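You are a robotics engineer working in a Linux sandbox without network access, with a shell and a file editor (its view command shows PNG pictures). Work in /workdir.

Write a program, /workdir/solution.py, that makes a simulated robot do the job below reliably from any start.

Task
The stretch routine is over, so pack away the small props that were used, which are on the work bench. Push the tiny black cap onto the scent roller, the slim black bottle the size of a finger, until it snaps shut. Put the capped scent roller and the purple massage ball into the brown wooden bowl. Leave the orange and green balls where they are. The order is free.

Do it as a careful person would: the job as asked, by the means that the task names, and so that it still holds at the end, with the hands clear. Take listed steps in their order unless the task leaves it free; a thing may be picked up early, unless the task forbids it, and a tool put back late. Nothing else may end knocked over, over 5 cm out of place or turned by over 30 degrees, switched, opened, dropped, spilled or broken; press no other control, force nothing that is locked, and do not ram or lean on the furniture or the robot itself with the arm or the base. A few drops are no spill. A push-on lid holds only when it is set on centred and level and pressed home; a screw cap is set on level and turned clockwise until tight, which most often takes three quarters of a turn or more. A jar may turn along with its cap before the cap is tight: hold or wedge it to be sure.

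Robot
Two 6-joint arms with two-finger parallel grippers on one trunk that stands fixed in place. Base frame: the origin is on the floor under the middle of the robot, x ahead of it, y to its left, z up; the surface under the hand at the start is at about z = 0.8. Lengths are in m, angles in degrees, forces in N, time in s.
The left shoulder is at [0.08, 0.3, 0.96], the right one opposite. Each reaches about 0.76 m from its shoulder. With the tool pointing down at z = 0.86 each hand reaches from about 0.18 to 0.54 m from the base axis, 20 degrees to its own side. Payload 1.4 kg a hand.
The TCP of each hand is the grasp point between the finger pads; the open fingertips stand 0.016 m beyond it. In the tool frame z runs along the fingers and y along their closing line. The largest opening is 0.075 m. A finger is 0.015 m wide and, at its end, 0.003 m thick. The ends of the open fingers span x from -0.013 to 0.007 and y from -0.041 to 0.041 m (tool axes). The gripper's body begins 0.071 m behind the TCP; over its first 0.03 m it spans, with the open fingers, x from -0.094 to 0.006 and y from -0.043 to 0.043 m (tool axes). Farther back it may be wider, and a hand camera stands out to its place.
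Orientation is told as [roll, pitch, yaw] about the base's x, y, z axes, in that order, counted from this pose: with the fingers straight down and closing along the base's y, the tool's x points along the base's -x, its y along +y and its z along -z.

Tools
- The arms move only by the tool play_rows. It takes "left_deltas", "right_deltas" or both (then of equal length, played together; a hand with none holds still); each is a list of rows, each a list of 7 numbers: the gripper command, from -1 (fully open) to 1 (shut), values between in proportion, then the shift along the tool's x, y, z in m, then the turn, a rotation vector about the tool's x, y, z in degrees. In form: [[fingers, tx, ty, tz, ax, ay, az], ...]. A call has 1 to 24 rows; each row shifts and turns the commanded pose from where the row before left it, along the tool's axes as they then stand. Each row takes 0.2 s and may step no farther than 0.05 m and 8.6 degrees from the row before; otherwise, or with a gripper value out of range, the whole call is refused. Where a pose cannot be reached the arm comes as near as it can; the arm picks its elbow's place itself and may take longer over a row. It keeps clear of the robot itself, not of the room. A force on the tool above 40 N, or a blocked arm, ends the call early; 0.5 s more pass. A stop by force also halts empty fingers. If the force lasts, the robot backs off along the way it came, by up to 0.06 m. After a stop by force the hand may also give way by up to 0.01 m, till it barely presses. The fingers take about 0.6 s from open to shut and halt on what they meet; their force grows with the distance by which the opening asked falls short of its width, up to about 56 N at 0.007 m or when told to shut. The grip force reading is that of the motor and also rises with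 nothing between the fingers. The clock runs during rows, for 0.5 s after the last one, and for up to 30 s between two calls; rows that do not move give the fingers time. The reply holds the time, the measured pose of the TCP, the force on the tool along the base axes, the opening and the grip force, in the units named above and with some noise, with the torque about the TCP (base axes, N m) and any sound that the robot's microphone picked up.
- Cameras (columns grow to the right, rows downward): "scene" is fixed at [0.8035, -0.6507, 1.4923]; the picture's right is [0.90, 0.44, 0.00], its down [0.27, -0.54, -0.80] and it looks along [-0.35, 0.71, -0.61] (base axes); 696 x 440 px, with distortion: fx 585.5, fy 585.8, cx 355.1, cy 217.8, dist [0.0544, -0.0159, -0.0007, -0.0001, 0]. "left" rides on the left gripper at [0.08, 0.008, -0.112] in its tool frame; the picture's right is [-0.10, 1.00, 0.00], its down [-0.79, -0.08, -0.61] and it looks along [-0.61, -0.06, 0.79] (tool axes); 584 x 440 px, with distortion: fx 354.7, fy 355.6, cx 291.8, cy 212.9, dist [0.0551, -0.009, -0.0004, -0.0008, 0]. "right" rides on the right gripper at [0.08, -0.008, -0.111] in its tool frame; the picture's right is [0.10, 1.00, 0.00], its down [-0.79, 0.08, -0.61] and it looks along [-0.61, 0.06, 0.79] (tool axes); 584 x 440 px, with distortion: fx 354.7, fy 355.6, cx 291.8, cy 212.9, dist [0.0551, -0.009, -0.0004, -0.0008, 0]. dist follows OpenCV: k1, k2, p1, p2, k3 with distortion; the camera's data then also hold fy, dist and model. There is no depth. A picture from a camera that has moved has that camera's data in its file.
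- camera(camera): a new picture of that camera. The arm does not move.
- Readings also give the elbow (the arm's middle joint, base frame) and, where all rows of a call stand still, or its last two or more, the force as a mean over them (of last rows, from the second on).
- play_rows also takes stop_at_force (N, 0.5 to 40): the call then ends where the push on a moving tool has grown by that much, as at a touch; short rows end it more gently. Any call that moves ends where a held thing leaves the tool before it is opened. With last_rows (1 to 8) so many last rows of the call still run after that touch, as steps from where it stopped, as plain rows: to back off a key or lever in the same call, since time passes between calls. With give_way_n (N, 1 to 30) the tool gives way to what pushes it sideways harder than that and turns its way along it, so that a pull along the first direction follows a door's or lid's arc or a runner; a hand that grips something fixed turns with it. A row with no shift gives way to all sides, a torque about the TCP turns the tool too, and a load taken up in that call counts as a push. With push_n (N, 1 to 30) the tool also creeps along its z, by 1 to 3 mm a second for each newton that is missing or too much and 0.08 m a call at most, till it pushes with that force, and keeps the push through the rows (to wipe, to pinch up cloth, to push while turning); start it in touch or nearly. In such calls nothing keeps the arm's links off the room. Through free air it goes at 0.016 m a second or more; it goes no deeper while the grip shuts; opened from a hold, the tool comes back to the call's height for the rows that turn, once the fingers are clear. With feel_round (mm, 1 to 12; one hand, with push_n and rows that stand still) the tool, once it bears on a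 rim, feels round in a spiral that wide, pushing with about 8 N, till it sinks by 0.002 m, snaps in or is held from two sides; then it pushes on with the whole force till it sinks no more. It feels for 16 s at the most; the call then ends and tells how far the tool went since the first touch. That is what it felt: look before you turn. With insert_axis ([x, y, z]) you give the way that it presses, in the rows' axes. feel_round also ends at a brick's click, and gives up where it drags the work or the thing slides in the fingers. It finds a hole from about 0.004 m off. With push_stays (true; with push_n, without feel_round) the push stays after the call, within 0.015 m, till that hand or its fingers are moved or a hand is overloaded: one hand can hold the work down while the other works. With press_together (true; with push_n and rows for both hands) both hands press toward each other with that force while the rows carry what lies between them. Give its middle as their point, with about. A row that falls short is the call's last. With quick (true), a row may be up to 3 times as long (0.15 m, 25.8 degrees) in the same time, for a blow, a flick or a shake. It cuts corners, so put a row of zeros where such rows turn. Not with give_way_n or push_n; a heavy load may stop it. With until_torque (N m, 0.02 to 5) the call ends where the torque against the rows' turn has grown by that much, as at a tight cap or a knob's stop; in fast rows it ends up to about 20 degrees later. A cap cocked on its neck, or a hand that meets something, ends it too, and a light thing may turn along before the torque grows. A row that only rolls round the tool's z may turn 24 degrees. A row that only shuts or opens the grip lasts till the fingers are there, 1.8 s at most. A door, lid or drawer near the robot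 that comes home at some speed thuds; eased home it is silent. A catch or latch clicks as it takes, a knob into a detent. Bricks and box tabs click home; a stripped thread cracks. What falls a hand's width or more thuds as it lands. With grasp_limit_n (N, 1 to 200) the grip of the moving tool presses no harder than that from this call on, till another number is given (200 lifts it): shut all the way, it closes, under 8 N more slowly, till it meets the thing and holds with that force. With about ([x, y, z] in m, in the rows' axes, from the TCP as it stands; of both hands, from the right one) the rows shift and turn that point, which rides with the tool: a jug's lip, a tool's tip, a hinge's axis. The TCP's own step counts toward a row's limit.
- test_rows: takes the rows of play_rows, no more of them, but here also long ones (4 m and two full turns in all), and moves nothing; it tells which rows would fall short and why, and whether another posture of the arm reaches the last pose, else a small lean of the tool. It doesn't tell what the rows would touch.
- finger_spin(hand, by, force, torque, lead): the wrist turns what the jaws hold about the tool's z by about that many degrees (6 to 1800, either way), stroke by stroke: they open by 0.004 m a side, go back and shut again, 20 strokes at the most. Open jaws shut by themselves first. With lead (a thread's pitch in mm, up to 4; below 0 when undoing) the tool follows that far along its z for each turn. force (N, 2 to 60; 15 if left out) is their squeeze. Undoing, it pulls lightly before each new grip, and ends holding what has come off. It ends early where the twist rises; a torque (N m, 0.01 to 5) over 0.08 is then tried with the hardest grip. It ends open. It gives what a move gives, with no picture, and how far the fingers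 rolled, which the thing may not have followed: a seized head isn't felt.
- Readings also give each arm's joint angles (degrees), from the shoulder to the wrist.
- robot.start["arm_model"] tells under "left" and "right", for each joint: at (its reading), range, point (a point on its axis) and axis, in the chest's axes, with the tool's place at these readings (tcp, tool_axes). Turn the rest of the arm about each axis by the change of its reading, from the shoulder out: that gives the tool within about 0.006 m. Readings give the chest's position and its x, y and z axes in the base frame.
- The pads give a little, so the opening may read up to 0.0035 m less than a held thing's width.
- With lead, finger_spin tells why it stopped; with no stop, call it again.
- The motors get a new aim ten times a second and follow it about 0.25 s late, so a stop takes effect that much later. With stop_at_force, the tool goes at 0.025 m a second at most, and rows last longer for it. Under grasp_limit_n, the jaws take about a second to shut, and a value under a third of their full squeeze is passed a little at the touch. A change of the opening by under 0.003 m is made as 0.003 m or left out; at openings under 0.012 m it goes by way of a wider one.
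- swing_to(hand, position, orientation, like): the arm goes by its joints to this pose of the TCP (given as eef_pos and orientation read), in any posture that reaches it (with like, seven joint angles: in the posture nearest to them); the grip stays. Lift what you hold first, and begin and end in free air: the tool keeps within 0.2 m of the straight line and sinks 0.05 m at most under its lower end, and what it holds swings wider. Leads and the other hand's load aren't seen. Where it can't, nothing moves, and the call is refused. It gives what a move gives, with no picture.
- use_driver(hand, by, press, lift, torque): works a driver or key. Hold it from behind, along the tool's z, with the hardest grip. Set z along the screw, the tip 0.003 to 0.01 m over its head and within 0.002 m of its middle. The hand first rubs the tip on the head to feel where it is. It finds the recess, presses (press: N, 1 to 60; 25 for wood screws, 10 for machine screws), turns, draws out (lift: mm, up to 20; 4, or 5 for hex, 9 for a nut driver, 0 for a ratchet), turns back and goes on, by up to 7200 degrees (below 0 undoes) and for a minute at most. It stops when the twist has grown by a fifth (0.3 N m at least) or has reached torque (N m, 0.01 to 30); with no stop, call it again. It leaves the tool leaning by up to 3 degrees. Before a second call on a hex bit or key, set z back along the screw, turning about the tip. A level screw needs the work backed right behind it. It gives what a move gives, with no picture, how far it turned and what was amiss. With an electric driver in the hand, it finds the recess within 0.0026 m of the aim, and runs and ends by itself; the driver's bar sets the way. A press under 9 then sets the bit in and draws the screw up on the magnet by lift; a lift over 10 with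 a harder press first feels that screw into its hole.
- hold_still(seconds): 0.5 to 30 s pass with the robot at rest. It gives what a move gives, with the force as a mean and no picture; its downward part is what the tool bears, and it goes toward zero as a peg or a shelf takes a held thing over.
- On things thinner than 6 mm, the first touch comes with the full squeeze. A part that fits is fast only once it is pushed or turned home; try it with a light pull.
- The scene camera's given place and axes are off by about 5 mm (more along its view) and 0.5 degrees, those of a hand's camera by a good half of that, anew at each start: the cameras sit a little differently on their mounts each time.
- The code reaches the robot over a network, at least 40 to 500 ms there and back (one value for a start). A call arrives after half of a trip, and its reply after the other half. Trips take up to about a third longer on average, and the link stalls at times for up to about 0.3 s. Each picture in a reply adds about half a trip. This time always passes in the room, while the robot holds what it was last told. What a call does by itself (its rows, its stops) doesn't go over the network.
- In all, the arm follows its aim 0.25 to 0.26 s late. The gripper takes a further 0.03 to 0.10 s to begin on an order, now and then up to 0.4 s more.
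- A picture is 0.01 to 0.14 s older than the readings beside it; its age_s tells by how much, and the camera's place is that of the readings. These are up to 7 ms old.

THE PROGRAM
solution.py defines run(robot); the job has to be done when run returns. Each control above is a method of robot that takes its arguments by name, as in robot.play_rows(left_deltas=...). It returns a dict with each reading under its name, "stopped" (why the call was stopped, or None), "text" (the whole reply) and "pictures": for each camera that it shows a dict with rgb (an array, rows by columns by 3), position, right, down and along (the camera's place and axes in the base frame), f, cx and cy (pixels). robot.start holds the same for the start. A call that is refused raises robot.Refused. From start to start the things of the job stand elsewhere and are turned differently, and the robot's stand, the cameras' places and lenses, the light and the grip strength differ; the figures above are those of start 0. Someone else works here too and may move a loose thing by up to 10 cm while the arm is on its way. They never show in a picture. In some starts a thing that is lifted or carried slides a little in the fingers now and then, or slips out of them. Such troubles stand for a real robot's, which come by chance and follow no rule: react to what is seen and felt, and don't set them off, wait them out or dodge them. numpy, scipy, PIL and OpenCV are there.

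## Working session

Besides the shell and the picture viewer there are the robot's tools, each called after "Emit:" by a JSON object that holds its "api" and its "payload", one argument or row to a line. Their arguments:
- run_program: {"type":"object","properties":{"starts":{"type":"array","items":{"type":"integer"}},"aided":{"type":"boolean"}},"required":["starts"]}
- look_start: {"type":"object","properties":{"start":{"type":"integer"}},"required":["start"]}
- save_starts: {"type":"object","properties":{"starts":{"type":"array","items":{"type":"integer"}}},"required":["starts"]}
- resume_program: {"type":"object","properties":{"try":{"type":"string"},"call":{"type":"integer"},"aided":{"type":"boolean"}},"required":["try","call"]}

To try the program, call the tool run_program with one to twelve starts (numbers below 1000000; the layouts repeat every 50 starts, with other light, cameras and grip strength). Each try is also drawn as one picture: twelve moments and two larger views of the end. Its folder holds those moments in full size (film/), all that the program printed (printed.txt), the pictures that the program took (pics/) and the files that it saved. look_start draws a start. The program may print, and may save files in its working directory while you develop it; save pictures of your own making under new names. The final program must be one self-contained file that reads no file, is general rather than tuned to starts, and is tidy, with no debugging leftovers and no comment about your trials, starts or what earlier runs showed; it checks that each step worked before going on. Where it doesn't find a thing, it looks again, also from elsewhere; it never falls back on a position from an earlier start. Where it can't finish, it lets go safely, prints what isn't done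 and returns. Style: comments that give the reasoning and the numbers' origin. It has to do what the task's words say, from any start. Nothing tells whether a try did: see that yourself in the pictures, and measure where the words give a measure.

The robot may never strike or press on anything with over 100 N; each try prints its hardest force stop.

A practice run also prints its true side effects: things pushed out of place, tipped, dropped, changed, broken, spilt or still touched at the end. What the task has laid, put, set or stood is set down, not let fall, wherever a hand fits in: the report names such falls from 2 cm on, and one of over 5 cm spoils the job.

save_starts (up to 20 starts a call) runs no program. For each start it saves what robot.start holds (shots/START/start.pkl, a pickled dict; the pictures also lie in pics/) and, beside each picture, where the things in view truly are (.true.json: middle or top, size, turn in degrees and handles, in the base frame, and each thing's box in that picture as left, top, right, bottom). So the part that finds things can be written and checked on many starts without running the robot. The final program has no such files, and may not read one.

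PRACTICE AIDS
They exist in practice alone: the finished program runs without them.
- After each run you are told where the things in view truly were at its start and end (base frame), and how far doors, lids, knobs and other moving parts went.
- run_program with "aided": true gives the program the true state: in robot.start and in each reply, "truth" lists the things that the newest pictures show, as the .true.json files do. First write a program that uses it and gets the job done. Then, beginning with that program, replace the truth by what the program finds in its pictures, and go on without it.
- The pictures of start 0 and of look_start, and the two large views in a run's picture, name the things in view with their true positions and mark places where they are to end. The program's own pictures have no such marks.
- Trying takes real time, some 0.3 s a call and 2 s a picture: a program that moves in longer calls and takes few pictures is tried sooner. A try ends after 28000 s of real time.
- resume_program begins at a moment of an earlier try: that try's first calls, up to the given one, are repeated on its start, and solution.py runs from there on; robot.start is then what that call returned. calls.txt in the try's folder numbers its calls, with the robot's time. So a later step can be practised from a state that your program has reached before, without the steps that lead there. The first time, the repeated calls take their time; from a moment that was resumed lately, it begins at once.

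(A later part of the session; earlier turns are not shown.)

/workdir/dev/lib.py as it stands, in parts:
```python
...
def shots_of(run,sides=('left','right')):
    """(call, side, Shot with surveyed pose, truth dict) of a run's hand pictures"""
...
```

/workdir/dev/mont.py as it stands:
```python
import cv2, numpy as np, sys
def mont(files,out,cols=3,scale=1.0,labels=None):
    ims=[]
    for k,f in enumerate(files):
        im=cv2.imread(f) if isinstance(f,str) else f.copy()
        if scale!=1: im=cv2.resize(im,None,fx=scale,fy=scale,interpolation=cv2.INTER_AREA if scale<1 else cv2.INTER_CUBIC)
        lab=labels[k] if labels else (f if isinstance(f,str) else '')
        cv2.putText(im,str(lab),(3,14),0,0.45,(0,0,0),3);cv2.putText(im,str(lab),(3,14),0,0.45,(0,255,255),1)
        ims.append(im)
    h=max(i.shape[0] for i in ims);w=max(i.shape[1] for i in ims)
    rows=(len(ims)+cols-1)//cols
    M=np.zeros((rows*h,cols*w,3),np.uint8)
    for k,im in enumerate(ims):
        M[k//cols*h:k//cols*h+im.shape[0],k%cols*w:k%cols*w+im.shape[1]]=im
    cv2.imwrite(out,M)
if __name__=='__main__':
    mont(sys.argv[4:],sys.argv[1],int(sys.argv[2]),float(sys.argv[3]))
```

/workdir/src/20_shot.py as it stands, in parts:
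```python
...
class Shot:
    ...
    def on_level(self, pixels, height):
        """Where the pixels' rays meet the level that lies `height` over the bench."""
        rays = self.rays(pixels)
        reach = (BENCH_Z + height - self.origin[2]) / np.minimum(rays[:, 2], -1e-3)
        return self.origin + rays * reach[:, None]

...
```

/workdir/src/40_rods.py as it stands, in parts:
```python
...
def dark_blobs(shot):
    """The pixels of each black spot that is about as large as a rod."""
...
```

```bash
cd /workdir && cat src/55_plan.py src/60_arm.py; cat dev/wrap.py
```

```text
# ---------------------------------------------------------------- room for the hand

class Relief:
    """A height map of all that stands on the bench."""

    CELL = 0.002
    MARGINS = np.array([0.0, 0.004, 0.01, 0.02])
    CELLS = grid(np.arange(*SEARCH_X, CELL), np.arange(*SEARCH_Y, CELL), 0.0)
    CLUTTER_HEIGHT = 0.066      # the timer with its keys, the tallest thing near the props

    def __init__(self, things, shots):
        # Clutter is where some shot shows a foreign colour and none shows the bare bench.
        self.bare, foreign = np.zeros((2,) + self.CELLS.shape[:2], bool)
        for shot in shots:
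            pixels = shot.project(self.CELLS)
            self.bare |= sample(shot.bench, pixels) > 0
            foreign |= sample(shot.foreign, pixels) > 0
        clutter = cv2.morphologyEx((foreign & ~self.bare).astype(np.uint8), cv2.MORPH_OPEN,
                                   np.ones((5, 5), np.uint8))
        heights = (clutter * self.CLUTTER_HEIGHT).astype(np.float32)
        for thing in things:
            heights = np.maximum(heights, self._heights_of(thing), dtype=np.float32)
        self.layers = [cv2.dilate(heights, cv2.getStructuringElement(
            cv2.MORPH_ELLIPSE, (1 + 2 * round(margin / self.CELL),) * 2))
            for margin in self.MARGINS]

    def _heights_of(self, thing):
        offsets = (self.CELLS - thing.centre) * [1, 1, 0]
        half = thing.kind.length / 2 + NECK.length * (thing.kind is ROLLER)
        if not thing.stands:
            along = offsets @ thing.axis
            across = np.linalg.norm(offsets - along[..., None] * thing.axis, axis=-1)
            return ((np.abs(along) < half) & (across < ROD_RADIUS)) * (
                thing.centre[2] - BENCH_Z + ROD_RADIUS)
        radius = np.linalg.norm(offsets, axis=-1)
        if thing.kind is BOWL:
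            half = np.interp(radius, *BOWL_INSIDE) - half
        if thing.kind is BALL:
            half = np.sqrt(np.maximum(BALL.radius ** 2 - radius ** 2, 0.0))
        return (radius < thing.kind.radius) * (thing.centre[2] - BENCH_Z + half)

    def intrusion(self, positions, axes, points):
        """For each pose and margin, how far the tool's points lie under the widened relief."""
        origins = (positions - self.CELLS[0, 0])[..., None]
        x, y, z = np.float32(origins + axes @ np.swapaxes(points, -1, -2)).transpose(1, 0, 2)
        cells = cv2.convertMaps(y / self.CELL, x / self.CELL, cv2.CV_16SC2, nninterpolation=True)[0]
        return np.stack([(cv2.remap(layer, cells, None, cv2.INTER_NEAREST) - z).max(axis=1)
                         for layer in self.layers], axis=1)

    def crowding(self, positions, axes, points):
        """What it costs to bring the points so near to things; endless where they might touch."""
        depths = self.intrusion(positions, axes, points)
        near = np.clip(depths[:, 2:] + 0.6 * self.MARGINS[2:], 0.0, 0.02) @ [150.0, 50.0]
        return np.where(depths[:, 1] < -0.001, near, np.inf)

    def hides(self, positions, axes, point):
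        """For each pose, whether something stands between the hand's camera and a point."""
        sight = np.linspace(CAMERA, ((point - positions)[:, None] @ axes)[:, 0], 20, axis=1)
        return self.intrusion(positions, axes, sight[:, :-2])[:, 1] > 0


def cheapest(rough, exact):
    """The index for which exact(indices) is least, and that cost.

    It is dear to work out, so it is only asked for where the lower, rough cost leaves a chance.
    """
    best, least = None, np.inf
    order = np.argsort(rough)
    for batch in np.array_split(order, 1 + len(order) // 200):
        if not rough[batch[0]] < least:
            break
        costs = exact(batch)
        if costs.min() < least:
            best, least = batch[costs.argmin()], costs.min()
    return best, least


def spins(count):
    """Turns about z that divide the circle."""
    return Rotation.from_rotvec(np.outer(circle(count), UP)).as_matrix()


Plan = namedtuple("Plan", "position axes cost")
Grasp = namedtuple("Grasp", "position axes cost width")


def cost_of(plan):
    return plan.cost if plan else np.inf


def open_gap(width):
    """The opening with which to come down on a thing: a centimetre of room on either side."""
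    return min(width + 0.02, FULL_GAP)


def release_gap(width):
    return min(width + 0.01, FULL_GAP)


def grasps(thing):
    """All ways to take a thing with a level closing line, without regard to reach or room.

    They come in groups that need the same opening.
    """
    width = 2 * thing.kind.radius
    # Each hold: headings, the point taken, its place in the tool, a cost and the width met.
    if thing.kind is BALL:
        holds = [(circle(24), thing.centre, [-0.005, 0.0, -0.001], 0.0, width)]
    elif thing.stands:
        # Near its top, which keeps the camera off the bench and the cap's rim free. The
        # very tips serve only where the arm is too short for a fuller hold.
        point = at_height(thing.centre, thing.kind.length - (0.007 if thing.kind is CAP else 0.009))
        holds = [(circle(24), point, [-0.001, 0.0, depth], cost, width)
                 for depth, cost in ((0.009, 0.0), (0.013, 4.0))]
    else:
        # Fingers that come askew turn a lying rod into line as they close.
        headings = np.arctan2(thing.axis[1], thing.axis[0]) + circle(2)
        holds = [(headings + skew, thing.centre + 0.003 * thing.axis, [0.0, 0.0, 0.0125],
                  8 * skew ** 2, width / np.cos(skew) + 0.016 * abs(np.tan(skew)))
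                 for skew in np.radians([0, -20, 20, -40, 40])]
    tips = section_corners(FINGER_SECTIONS[0], width, 1)
    for headings, point, pad, cost, width in holds:
        axes = np.array([attitude(heading, pitch) for heading in headings
                         for pitch in np.radians(np.arange(-50, 61, 5))])
        positions = point - axes @ pad
        positions[:, 2] = np.maximum(positions[:, 2],
                                     BENCH_Z + 0.0015 - (axes[:, 2] @ tips.T).min(axis=1))
        yield positions, axes, cost, width


def plan_grasp(arm, relief, thing, onward):
    """The best grasp, or None; `onward` tells what a thing so held costs at the next step."""
    best = None
    for positions, axes, cost, width in grasps(thing):
        costs = (cost + arm.strain(positions, axes)
                 + 15 * relief.hides(positions, axes, thing.centre)
                 + relief.crowding(positions, axes, hand_points(width, open_gap(width))))
        for k in np.argsort(costs):
            if not costs[k] < cost_of(best):
                break
            total = costs[k] + onward(thing.squared(axes[k, :, 1]).seen_from(positions[k], axes[k]))
            if total < cost_of(best):
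                best = Grasp(positions[k], axes[k], total, width)
    return best


def upright(held, axes):
    """The tool's axes, turned the least that makes the held rod stand."""
    axis = axes @ held.axis
    about = np.cross(axis, UP) + 1e-9 * axes[:, 1]
    return turn(unit(about) * np.arccos(np.clip(axis[2], -1, 1))) @ axes


def plan_stand(arm, relief, held, feet):
    """The best pose that holds a rod upright with its foot at one of `feet`."""
    axes = np.tile(spins(24) @ upright(held, TOOL_DOWN), (len(feet), 1, 1))
    positions = np.repeat(feet, 24, axis=0) - axes @ held.foot
    points, strain = hand_points(open_gap(2 * ROD_RADIUS)), arm.strain(positions, axes)
    k, cost = cheapest(strain, lambda batch: (
        strain[batch] + relief.crowding(positions[batch], axes[batch], points)))
    return None if k is None else Plan(positions[k], axes[k], cost)


def plan_lay(arm, relief, held, spots, pointing=(0.0, 0.0, 0.0)):
    """The best pose that lays the held thing down over one of `spots`, with the least fall.

    `pointing` is the way that its top should point, if that matters.
    """
    leans = [attitude(arm.heading(spots[0]) + np.radians(aside), np.radians(pitch))
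             for aside in (0, -25, 25, -55, 55, -90, 90, 180)
             for pitch in (range(10, 61, 10) if aside else range(0, 81, 5))]
    attitudes = (np.array(leans)[:, None] @ spins(18)).reshape(-1, 3, 3)
    if held.kind is not BALL:
        # Leaning by less than 25 degrees a rod might stay standing, and be in the way.
        attitudes = attitudes[np.abs(attitudes[:, 2] @ held.axis) < 0.9]
    axes = np.tile(attitudes, (len(spots), 1, 1))
    positions = np.vstack([over + UP * relief.intrusion(over, attitudes, held.surface())[:, :1]
                           for over in np.asarray(spots)[:, None] - attitudes @ held.centre])
    falls = (positions + axes @ held.centre)[:, 2]
    falls -= falls.min()
    costs = arm.strain(positions, axes) - 5 * (axes @ held.axis) @ pointing
    points = hand_points(release_gap(2 * held.kind.radius))

    def fall_cost(falls):
        # A fall of over 5 cm would spoil the job.
        return np.where(falls < 0.045, (falls / 0.006) ** 2, np.inf)

    def lifted(batch):
        """Where the hand does not fit in, it lets go higher: three such lifts and their costs."""
        depths = relief.intrusion(positions[batch], axes[batch], points)[:, 1]
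        lifts = np.maximum(np.add.outer([0.002, 0.006, 0.012], depths), 0.0)
        crowding = [relief.crowding(positions[batch] + np.outer(lift, UP), axes[batch], points)
                    for lift in lifts]
        return lifts, costs[batch] + fall_cost(falls[batch] + lifts) + crowding

    k, cost = cheapest(costs + fall_cost(falls), lambda batch: lifted(batch)[1].min(axis=0))
    if k is None:
        return None
    lifts, totals = lifted([k])
    if held is arm.held: trace('   lay fall', falls[k] + lifts[totals.argmin(), 0], cost)  # DEV
    return Plan(positions[k] + UP * lifts[totals.argmin()], axes[k], cost)


def plan_pack(arm, relief, held, bowl):
    """The best pose that lays the held thing into the bowl."""
    around = level(arm.heading(bowl.centre) + circle(8))
    offsets = np.vstack([np.zeros(3)] + [radius * around for radius in (0.015, 0.03, 0.042, 0.05)])
    return plan_lay(arm, relief, held, bowl.centre + offsets)


# ---------------------------------------------------------------- moving an arm

class Arm:
    """One arm, moved in true coordinates."""

    # Measured on these arms: friction leaves each joint this far short of its command, and
    # farther for each metre of lever with which it lifts the hand. A joint gives this many
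    # N m for each radian that the command lies beyond it.
    LAG = np.radians([0.17, 0.55, 0.3, 0.3, 0.2, 0.25])
    LIFTING_LAG = np.radians(0.6)
    STIFFNESS = np.array([80.0, 80.0, 80.0, 10.0, 10.0, 10.0])

    def __init__(self, robot, side):
        self.robot, self.side = robot, side
        self.reply = robot.start
        self.chain = Chain(robot.start["arm_model"][side], robot.start["chest position"])
        self.base = self.chain.foot
        self.survey = Survey(self.chain, robot.start["pictures"][side])
        self.command = self.chain.home_position, self.chain.home_axes
        self.opening = FULL_GAP
        self.held = None        # in tool axes
        self.seen = None        # what its camera has shown since it last moved
        self._take_in(robot.start["pictures"][side])

    @property
    def gap(self):
        return self.reply[f"{self.side}_finger_gap"]

    @property
    def holds(self):
        return self.held is not None and self.gap > self.held.kind.radius

    @property
    def push(self):
        """The upward force on the tool."""
        return self.reply.get(f"{self.side}_mean force",
                              self.reply[f"{self.side}_contact_force"])[2]

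    @property
    def joints(self):
        """The joint readings, refined by the position reading, which is rounded less."""
        q = np.radians(self.reply[f"{self.side}_joint angles"])[Chain.JOINTS]
        position, _, jacobian = self.chain.forward(q)
        shift = jacobian[:3]
        miss = self.reply[f"{self.side}_eef_pos"] - position
        return q + shift.T @ np.linalg.solve(shift @ shift.T + 0.004 * np.eye(3), miss)

    def pose_at(self, q):
        position, axes = self.survey.tool_pose(q)
        return position + self.slack, self.twist @ axes

    @property
    def pose(self):
        return self.pose_at(self.joints)

    def bulk(self):
        """Points on the hand and on what it holds, in tool axes."""
        return np.vstack([hand_points(self.gap), *([self.held.surface()] if self.held else [])])

    def _take_in(self, picture):
        self.shot = self.survey.add(picture, self.gap)
        # What the picture shows beyond the arm's model is backlash, which stays for a while.
        position, axes = self.survey.tool_in(self.shot)
        modelled, modelled_axes = self.survey.tool_pose(self.joints)
        self.slack, self.twist = position - modelled, axes @ modelled_axes.T
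        return self.shot

    def look(self):
        return self._take_in(self.robot.camera(camera=self.side)["pictures"][self.side])

    def viewpoints(self):
        """The latest shots that were taken from different places."""
        shots = []
        for shot in reversed(self.survey.shots):
            if all(np.linalg.norm(shot.origin - other.origin) > 0.03 for other in shots):
                shots.append(shot)
        return shots[:8]

    def heading(self, point):
        return np.arctan2(point[1] - self.base[1], point[0] - self.base[0])

    def joints_for(self, position, axes):
        return self.survey.joints_for(position - self.slack, self.twist.T @ axes)

    def strain(self, positions, axes):
        """How awkward poses are: 1 for a lean of 35 degrees or the like, endless out of reach."""
        q, reached = self.joints_for(positions, axes)
        lifted, can_lift = self.joints_for(positions + 0.05 * UP - 0.01 * axes[..., 2], axes)
        lean = np.degrees(np.arccos(np.clip(-axes[..., 2, 2], -1, 1)))
        sideways, roll = np.degrees(q[..., 4]) - 90, np.degrees(q[..., 5])
        bend = np.degrees(np.minimum(*self.survey.bends(np.minimum(q, lifted))))
        costs = ((lean / 35) ** 2 + (sideways / 30) ** 2 + (roll / 80) ** 2
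                 + (np.maximum(40 - bend, 0) / 10) ** 2)
        return np.where(reached & can_lift, costs, np.inf)

    def play(self, commands, **options):
        """Command these joint angles, a row each."""
        poses = [self.chain.forward(q)[:2] for q in commands]
        grip = float(np.clip(1 - 2 * self.opening / FULL_GAP, -1, 1))
        rows = []
        position, axes = self.command
        for goal, goal_axes in poses:
            parts = 1 + int(max(np.linalg.norm(goal - position) / 0.048,
                                np.linalg.norm(rotvec(axes.T @ goal_axes)) / np.radians(8.4)))
            for left in range(parts, 0, -1):
                # The robot keeps four decimals of a row; rounding alike keeps us in step.
                row = np.round(np.r_[(goal - position) @ axes,
                                     np.degrees(rotvec(axes.T @ goal_axes))] / left, 4)
                position, axes = position + axes @ row[:3], axes @ turn(np.radians(row[3:]))
                rows.append([grip, *row.tolist()])
        self.command, self.seen = (position, axes), None
        for first in range(0, len(rows), 24):
            self.reply = self.robot.play_rows(**{f"{self.side}_deltas": rows[first:first + 24]},
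                                              **options)
            if self.reply["stopped"]:
                reason = self.reply["stopped"]
                self._anchor()
                raise Setback(f"the {self.side} arm stopped: {reason}")

    def _anchor(self):
        """Command the pose that the arm is in, since a stop leaves the command unknown."""
        position, angles, joints = (self.reply[f"{self.side}_{reading}"]
                                    for reading in ("eef_pos", "orientation", "joint angles"))
        self.command = (np.array(position),
                        Rotation.from_euler("xyz", angles, degrees=True).as_matrix() @ TOOL_DOWN)
        self.reply = self.robot.swing_to(hand=self.side, position=position, orientation=angles,
                                         like=joints)

    def follow(self, goals):
        """Lead the joints through these readings, each command ahead by its lag and sag."""
        weight = BALL_WEIGHT if self.held and self.held.kind is BALL else 0.0
        at = command = self.joints
        # Towards full stretch the elbow's true bend parts from its reading. The arm strays by
        # centimetres if the two part faster than 0.2 radians a second, so it slows down there.
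        steps = []
        for a, b in itertools.pairwise([at, *goals]):
            parting = np.subtract(*self.survey.bends(b)) - np.subtract(*self.survey.bends(a))
            steps.extend(np.linspace(a, b, 2 + int(abs(parting) / (0.12 * ROW_TIME)))[1:])
        commands = []
        for q in steps:
            lever, way = self.chain.forward(q)[2][2], np.sign(q - at)
            lag = self.LAG + self.LIFTING_LAG * np.maximum(way * lever, 0.0)
            moving = np.abs(q - at) > 0.3 * self.LAG
            command = np.where(moving, q + way * lag, command)
            at = np.where(moving, q, at)
            commands.append(np.clip(command + weight * lever / self.STIFFNESS,
                                    self.chain.low, self.chain.high))
        self.play(commands + commands[-1:])

    def move(self, *waypoints, speed=0.05):
        """Go in straight lines through (position, axes) waypoints, at most `speed` m a second.

        The move is eased in and out, as the soft arm would swing past a sudden stop.
        """
        poses = [self.pose, *waypoints]
        legs = [(b[0] - a[0], rotvec(a[1].T @ b[1])) for a, b in itertools.pairwise(poses)]
        ends = np.cumsum([0.0] + [max(np.linalg.norm(shift), 0.25 * np.linalg.norm(swing), 1e-6)
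                                  for shift, swing in legs])
        times = np.linspace(0, 1, 5 + int(1.5 * ends[-1] / (ROW_TIME * speed)))[1:]
        goals = []
        for at in np.interp(ends[-1] * times ** 2 * (3 - 2 * times), ends, range(len(ends))):
            k = min(int(at), len(legs) - 1)
            goals.append(self.joints_for(poses[k][0] + (at - k) * legs[k][0],
                                         poses[k][1] @ turn((at - k) * legs[k][1]))[0])
        self.follow(goals)
        trace('   moved', ((self.pose[0] - poses[-1][0]) * 1e3).round(1), 'q', np.degrees(self.joints).round(), 'F', self.push)  # DEV

    def rise(self, by, speed=0.05):
        """Go straight up, and once more if the arm sticks well short of that."""
        position, axes = self.pose
        self.move((position + by * UP, axes), speed=speed)
        short = position[2] + by - self.pose[0][2]
        if short > 0.005:
            self.move((position + (by + short) * UP, axes), speed=speed)

    def set_gap(self, opening, **options):
        self.opening = opening
        self.play([self.chain.inverse(*self.command)[0]] * 2, **options)


import pickle as _pk, traceback as _tb
np.set_printoptions(precision=2,suppress=True,linewidth=200)
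_LOG=[];_F=[None];_ST={}
def trace(*a):
    if _F[0]: print('[%d %.0fs]'%(len(_LOG)-1,_ST.get('clock',0)),*a,file=_F[0]);_F[0].flush()
def true(n):
    l=[t for t in _ST.get('truth') or [] if t['name']==n]
    return l[0] if l else None
def tr(n):
    t=true(n); return (n[-6:],t['centre'],t.get('tilt'),t.get('foot_top_z')) if t else ''
trace2=lambda *a:None
def _tc(kind):
    if kind is BALL:
        l=[t for t in _ST.get('truth') or [] if t['name']=='massage ball' and t['centre'][0]<0.83];t=l[0] if l else None
    else: t=true({CAP:'roller cap',ROLLER:'scent roller',CAPPED:'scent roller',BOWL:'ball bowl'}[kind])
    return t
def trace_seen(seen):
    trace('  seen',*['%s%s%s e%s;'%(k.name.split()[0],'' if t.stands else ' LYING',(t.centre[:2]*1e3).round(),((t.centre-_tc(k)['centre'])[:2]*1e3).round() if _tc(k) else '') for k,t in seen.items()])
def trace_held(arm):
    t=_tc(arm.held.kind);c=arm.held.carried_to(*arm.pose)
    if t: trace('  HELD true-est',((t['centre']-c.centre)*1e3).round(1),'tilt',t.get('tilt'),round(np.degrees(np.arccos(min(1,abs(c.axis[2]))))),'z',t.get('foot_top_z'),'gap',arm.gap,'tied',arm.survey.is_tied(arm.shot))
class _Proxy:
    def __init__(s,r):
        s.r=r;s.start=r.start;s.Refused=r.Refused;_LOG.append(dict(name='start',k={},r=r.start));_ST.update(truth=r.start.get('truth'))
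    def __getattr__(s,n):
        def f(**k):
            r=getattr(s.r,n)(**k);_LOG.append(dict(name=n,k=k,r=r))
            _ST['truth']=r.get('truth');_ST['clock']=r.get('clock',_ST.get('clock',0))
            odd=[l for l in r['text'].split('\n') if not l.startswith(('clock','left_','right_','chest','taken','left joints allow','right joints allow','stops so far'))]
            if odd or r['stopped']: trace('  REPLY',r['stopped'],odd)
            return r
        return f
_P={};_ti=Arm._take_in
def _ti2(a,p):
    s=_ti(a,p);_P[len(_LOG)-1]=(s.origin,s.axes,*a.survey.tool_in(s),a.gap);return s
Arm._take_in=_ti2
_run=run
def run(robot):
    _LOG.clear();_P.clear();_ST.clear();_F[0]=open('log.txt','w')
    try: _run(_Proxy(robot))
    except Exception:
        trace(_tb.format_exc()); print('CRASH')
    finally: _pk.dump(_LOG,open('log.pkl','wb'));_pk.dump(_P,open('poses.pkl','wb'))
```

```bash
cd /workdir && grep -v "^  File\|^    " runs/030_start24/log.txt | tail -42 | cut -c1-200; cat dev/lib.py | head -120; ls runs/030_start24/pics | tail -8
```

```text
[93 171s]   seen bowl[790.  97.] e[-2.  1.];
[93 171s]    lay fall 0.023902551271021366 21.787907780710157
[93 171s] approach left bowl (array([747.82,  91.12, 855.38]), np.float64(21.787907780710157))
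[94 176s]    moved [1.4 0.3 7.6] q [16. 67. 35. 11. 90. 18.] F 0.8
[95 176s]   HELD true-est [ 2.2 -2.  -7.8] tilt 30 30 z [0.88, 0.93] gap 0.013 tied False
[95 176s]   seen bowl[796.  94.] e[ 4. -2.];
[96 182s]    moved [-0.6 -0.2  3.1] q [16. 70. 45. -1. 90. 18.] F 1.71
[97 182s]   HELD true-est [ 1.7 -2.4 -8. ] tilt 29 29 z [0.805, 0.855] gap 0.013 tied False
[97 182s]   seen bowl[792.  96.] e[ 0. -0.];
[97 182s]   HELD true-est [ 1.7 -2.4 -8. ] tilt 29 29 z [0.805, 0.855] gap 0.013 tied False
[99 187s]    moved [0.6 0.  4.9] q [16. 67. 34. 13. 90. 18.] F -1.6
[99 187s] locate left bowl
[100 191s]    moved [-0.9  0.3 -2.7] q [16. 47. 48. 63. 90. -2.] F 1.5
[101 191s]   seen bowl[790.  98.] e[-2.  2.]; purple[532. -14.] e[ 0. -2.]; capped LYING[845. 112.] e[9. 5.];
[101 191s] ROUND ['purple ball']
[101 191s] locate left bowl
[102 193s]    moved [-0.8 -0.2 -2.4] q [16. 47. 48. 63. 90. -2.] F -1.5
[103 193s]   seen bowl[790.  98.] e[-2.  2.]; purple[533. -14.] e[ 1. -2.]; capped LYING[845. 113.] e[9. 6.];
[103 193s] locate left purple ball
[104 197s]    moved [-0.8  0.  -0.9] q [34. 45. 51. 78. 89. -2.] F 2.2
[105 197s]   seen purple[535. -13.] e[ 3. -1.];
[105 197s] approach left purple ball (array([531.43, -11.54, 828.13]), np.float64(0.7745558467313232))
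[106 201s]    moved [ 1.3 -0.4  4. ] q [34. 52. 49. 48. 92.  2.] F 1.3
[107 202s]    moved [0.2 0.1 1.3] q [34. 52. 50. 47. 92.  2.] F 2.9
[108 202s]   seen bowl[787.  95.] e[-5. -1.]; purple[534. -13.] e[ 2. -1.]; capped LYING[866. 118.] e[30. 11.];
[109 207s]    moved [-0.1 -0.3  1.6] q [34. 54. 62. 34. 92.  1.] F 0.6
[110 207s]   seen purple[535. -13.] e[ 3. -1.];
[111 210s]    moved [ 0.4 -0.3  3.2] q [34. 54. 62. 33. 92.  2.] F 0.3
[113 213s] closed 0.0572
[114 213s] held [-3.36  1.36 -1.24] [-0.5  -0.   -0.86]
[114 213s]   HELD true-est [-4.9  0.2 -2.5] tilt 2 0 z [0.797, 0.862] gap 0.0572 tied True
[114 213s]    lay fall 0.018697933897376062 16.034720259071342
[114 213s] approach left bowl (array([748.83, 108.32, 851.17]), np.float64(16.034720259071342))
[115 216s]    moved [-0.1 -0.4 -3.4] q [34. 54. 58. 37. 91.  2.] F -3.8
[116 220s]    moved [ 2.4 -1.   8.8] q [16. 66. 37.  9. 90. -2.] F 0.0
[117 220s]   HELD true-est [-4.4 -4.1 -6.8] tilt 35 36 z [0.878, 0.976] gap 0.0572 tied False
[117 220s]   seen bowl[796.  98.] e[4. 2.];
[118 226s]    moved [ 0.7 -0.7  5.9] q [16. 70. 47. -3. 90. -2.] F 0.77
[119 226s]   HELD true-est [-4.1 -1.7 -6.5] tilt 34 35 z [0.805, 0.903] gap 0.0572 tied False
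[119 226s] Traceback (most recent call last):
ValueError: cannot reshape array of size 0 into shape (0,2)

import glob,pickle,json,sys,time
for _f in sorted(glob.glob('/workdir/src/*.py')): exec(compile(open(_f).read(),_f,'exec'))
trace=trace2=trace_seen=trace_held=lambda *a:None
tr=lambda n:""
np.set_printoptions(precision=2,suppress=True,linewidth=160)
from mont import mont
def load(run): return pickle.load(open(glob.glob(f'/workdir/runs/{run}/log.pkl')[0],'rb'))
def start(i): return pickle.load(open(f'/workdir/shots/{i}/start.pkl','rb'))
def truth(i):
    d={}
    for t in json.load(open(f'/workdir/shots/{i}/pics/000_scene.true.json'))['things']: d.setdefault(t['name'],np.array(t['centre']))
    return d
class Replay:
    """feeds a logged run's replies back, whatever is asked"""
    class Refused(Exception): pass
    class End(BaseException): pass
    def __init__(s,run,upto=10**9): s.L=load(run);s.start=s.L[0]['r'];s.k=0;s.upto=upto
    def __getattr__(s,n):
        def f(**k):
            s.k+=1
            if s.k>=len(s.L) or s.k>s.upto or s.L[s.k]['name']!=n: raise Replay.End()
            return s.L[s.k]['r']
        return f
def job_at(run,upto):
    """a Job that has seen the run's pictures up to this call"""
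    r=Replay(run);j=Job(r)
    for c in r.L[1:upto+1]:
        for a in j.arms:
            if a.side+'_deltas' in c['k']: a.reply=c['r']
            if c['k'].get('camera')==a.side: a._take_in(c['r']['pictures'][a.side]);j.notice(a.shot)
    return j
def show_relief(r,out='/tmp/m.png',extra=()):
    im=cv2.applyColorMap(np.clip(r.layers[0]/.07*255,0,255).astype(np.uint8),cv2.COLORMAP_JET);im[r.bare&(r.layers[0]==0)]=200
    mont([im[::-1,::-1].copy()]+list(extra),out,3,1)
import os
def shots_of(run,sides=('left','right')):
    """(call, side, Shot with surveyed pose, truth dict) of a run's hand pictures"""
    L=load(run);f=f'/workdir/runs/{run}/poses.pkl'
    if not os.path.exists(f):
        r=Replay(run);P={}
        for side in ('left','right'):
            a=Arm(r,side)
            for k,c in enumerate(L):
                if side+'_deltas' in c['k']: a.reply=c['r']
                if c['k'].get('camera')==side:
                    s=a._take_in(c['r']['pictures'][side]);P[k]=(s.origin,s.axes,*a.survey.tool_in(s),a.gap)
        pickle.dump(P,open(f,'wb'))
    P=pickle.load(open(f,'rb'));first={s:Shot(L[0]['r']['pictures'][s]) for s in sides};T={}
    for k,c in enumerate(L):
        for t in (c['r'].get('truth') or []):
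            if t['name']!='massage ball' or t['centre'][0]<.78: T[t['name']]=np.array(t['centre']) if 'centre' in t else None
        side=c['k'].get('camera')
        if side in sides and k in P:
            s=Shot(c['r']['pictures'][side],first[side]);s.origin,s.axes=P[k][:2];draw_own_hand(s,*P[k][2:]);s.tool=P[k][2:]
            yield k,side,s,dict(T)
def replay_job(name,upto):
    """the Job as it was when the run made call upto+1"""
    keep=[];init=Job.__init__
    def spy(s,r): keep.append(s);init(s,r)
    Job.__init__=spy
    try: run(Replay(name,upto))
    except Replay.End: pass
    finally: Job.__init__=init
    print('replayed to',keep[0].robot.k-1)
    return keep[0]
def draw_fit(s,rod,size=440,scale=2):
    rod,on=fit_rod(s,rod,reaches=(10,6,3,2,2))
    pts,out=outline(rod,s.origin);nn,m,ff=s.edges(pts,out,2);sh=s.shows(pts)
    c=s.project(rod.centre).astype(int);im=cv2.resize(s.rgb[...,::-1],None,fx=scale,fy=scale)
    for p,g,h in zip(s.project(pts),ff&(abs(m)<1.5),sh): cv2.circle(im,tuple((scale*p+.5).round().astype(int)),1,(0,255,0) if g and h else (0,0,255) if h else (255,0,0),-1)
    return cv2.getRectSubPix(im,(size,size),tuple(map(float,scale*c))),on
137_left.json
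137_left.png
142_left.json
142_left.png
146_left.json
146_left.png
148_left.json
148_left.png
```

View /workdir/runs/030_start24/film.png

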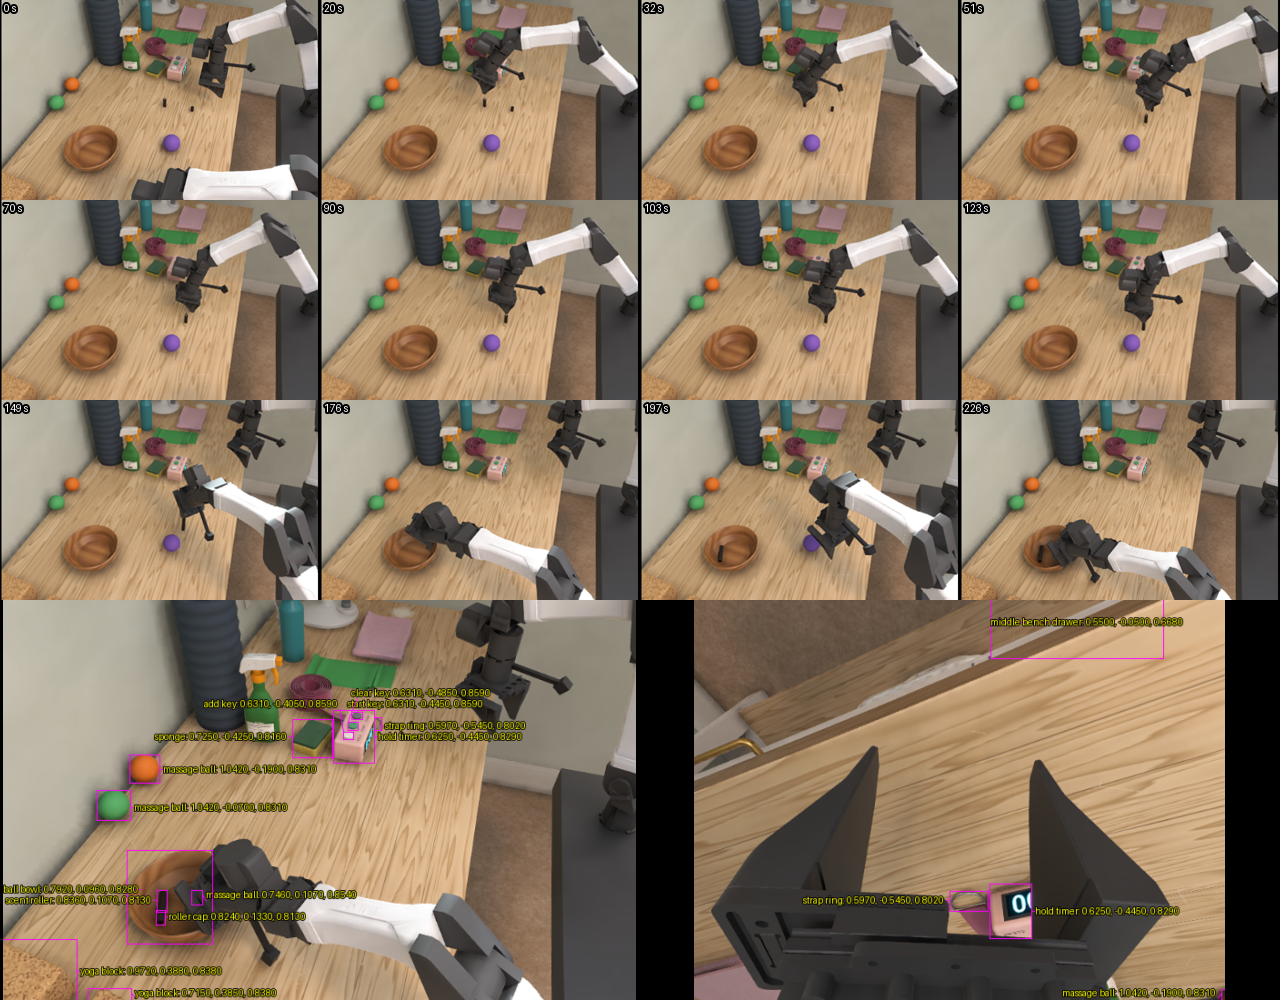

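```bash
cd /workdir/dev && cat > t42.py <<'EOF'
exec(open('lib.py').read())
ims=[]
for k,side,s,T in shots_of('030_start24',('left',)):
    if k in (95,97,117,119):
        print(k,'camera',s.origin*1e3, 'blobs',[(len(p),s.on_level(p.mean(axis=0),.015)[0]) for p in dark_blobs(s)])
        ims.append(s.rgb[...,::-1].copy())
mont(ims,'/tmp/m.png',2,1)
EOF
python3 t42.py
```

```text
95 camera [617.87 106.87 908.85] blobs [(242, array([0.85, 0.18, 0.82]))]
97 camera [614.56 106.21 836.35] blobs [(682, array([0.87, 0.23, 0.82])), (18321, array([0.71, 0.1 , 0.82])), (101, array([ 0.95, -0.1 ,  0.82])), (256, array([0.84, 0.22, 0.82]))]
117 camera [626.07 148.94 902.61] blobs [(170, array([0.92, 0.05, 0.82]))]
119 camera [623.34 148.44 831.1 ] blobs [(496, array([0.92, 0.24, 0.82])), (8662, array([0.7 , 0.12, 0.82])), (718, array([0.75, 0.12, 0.82]))]
```

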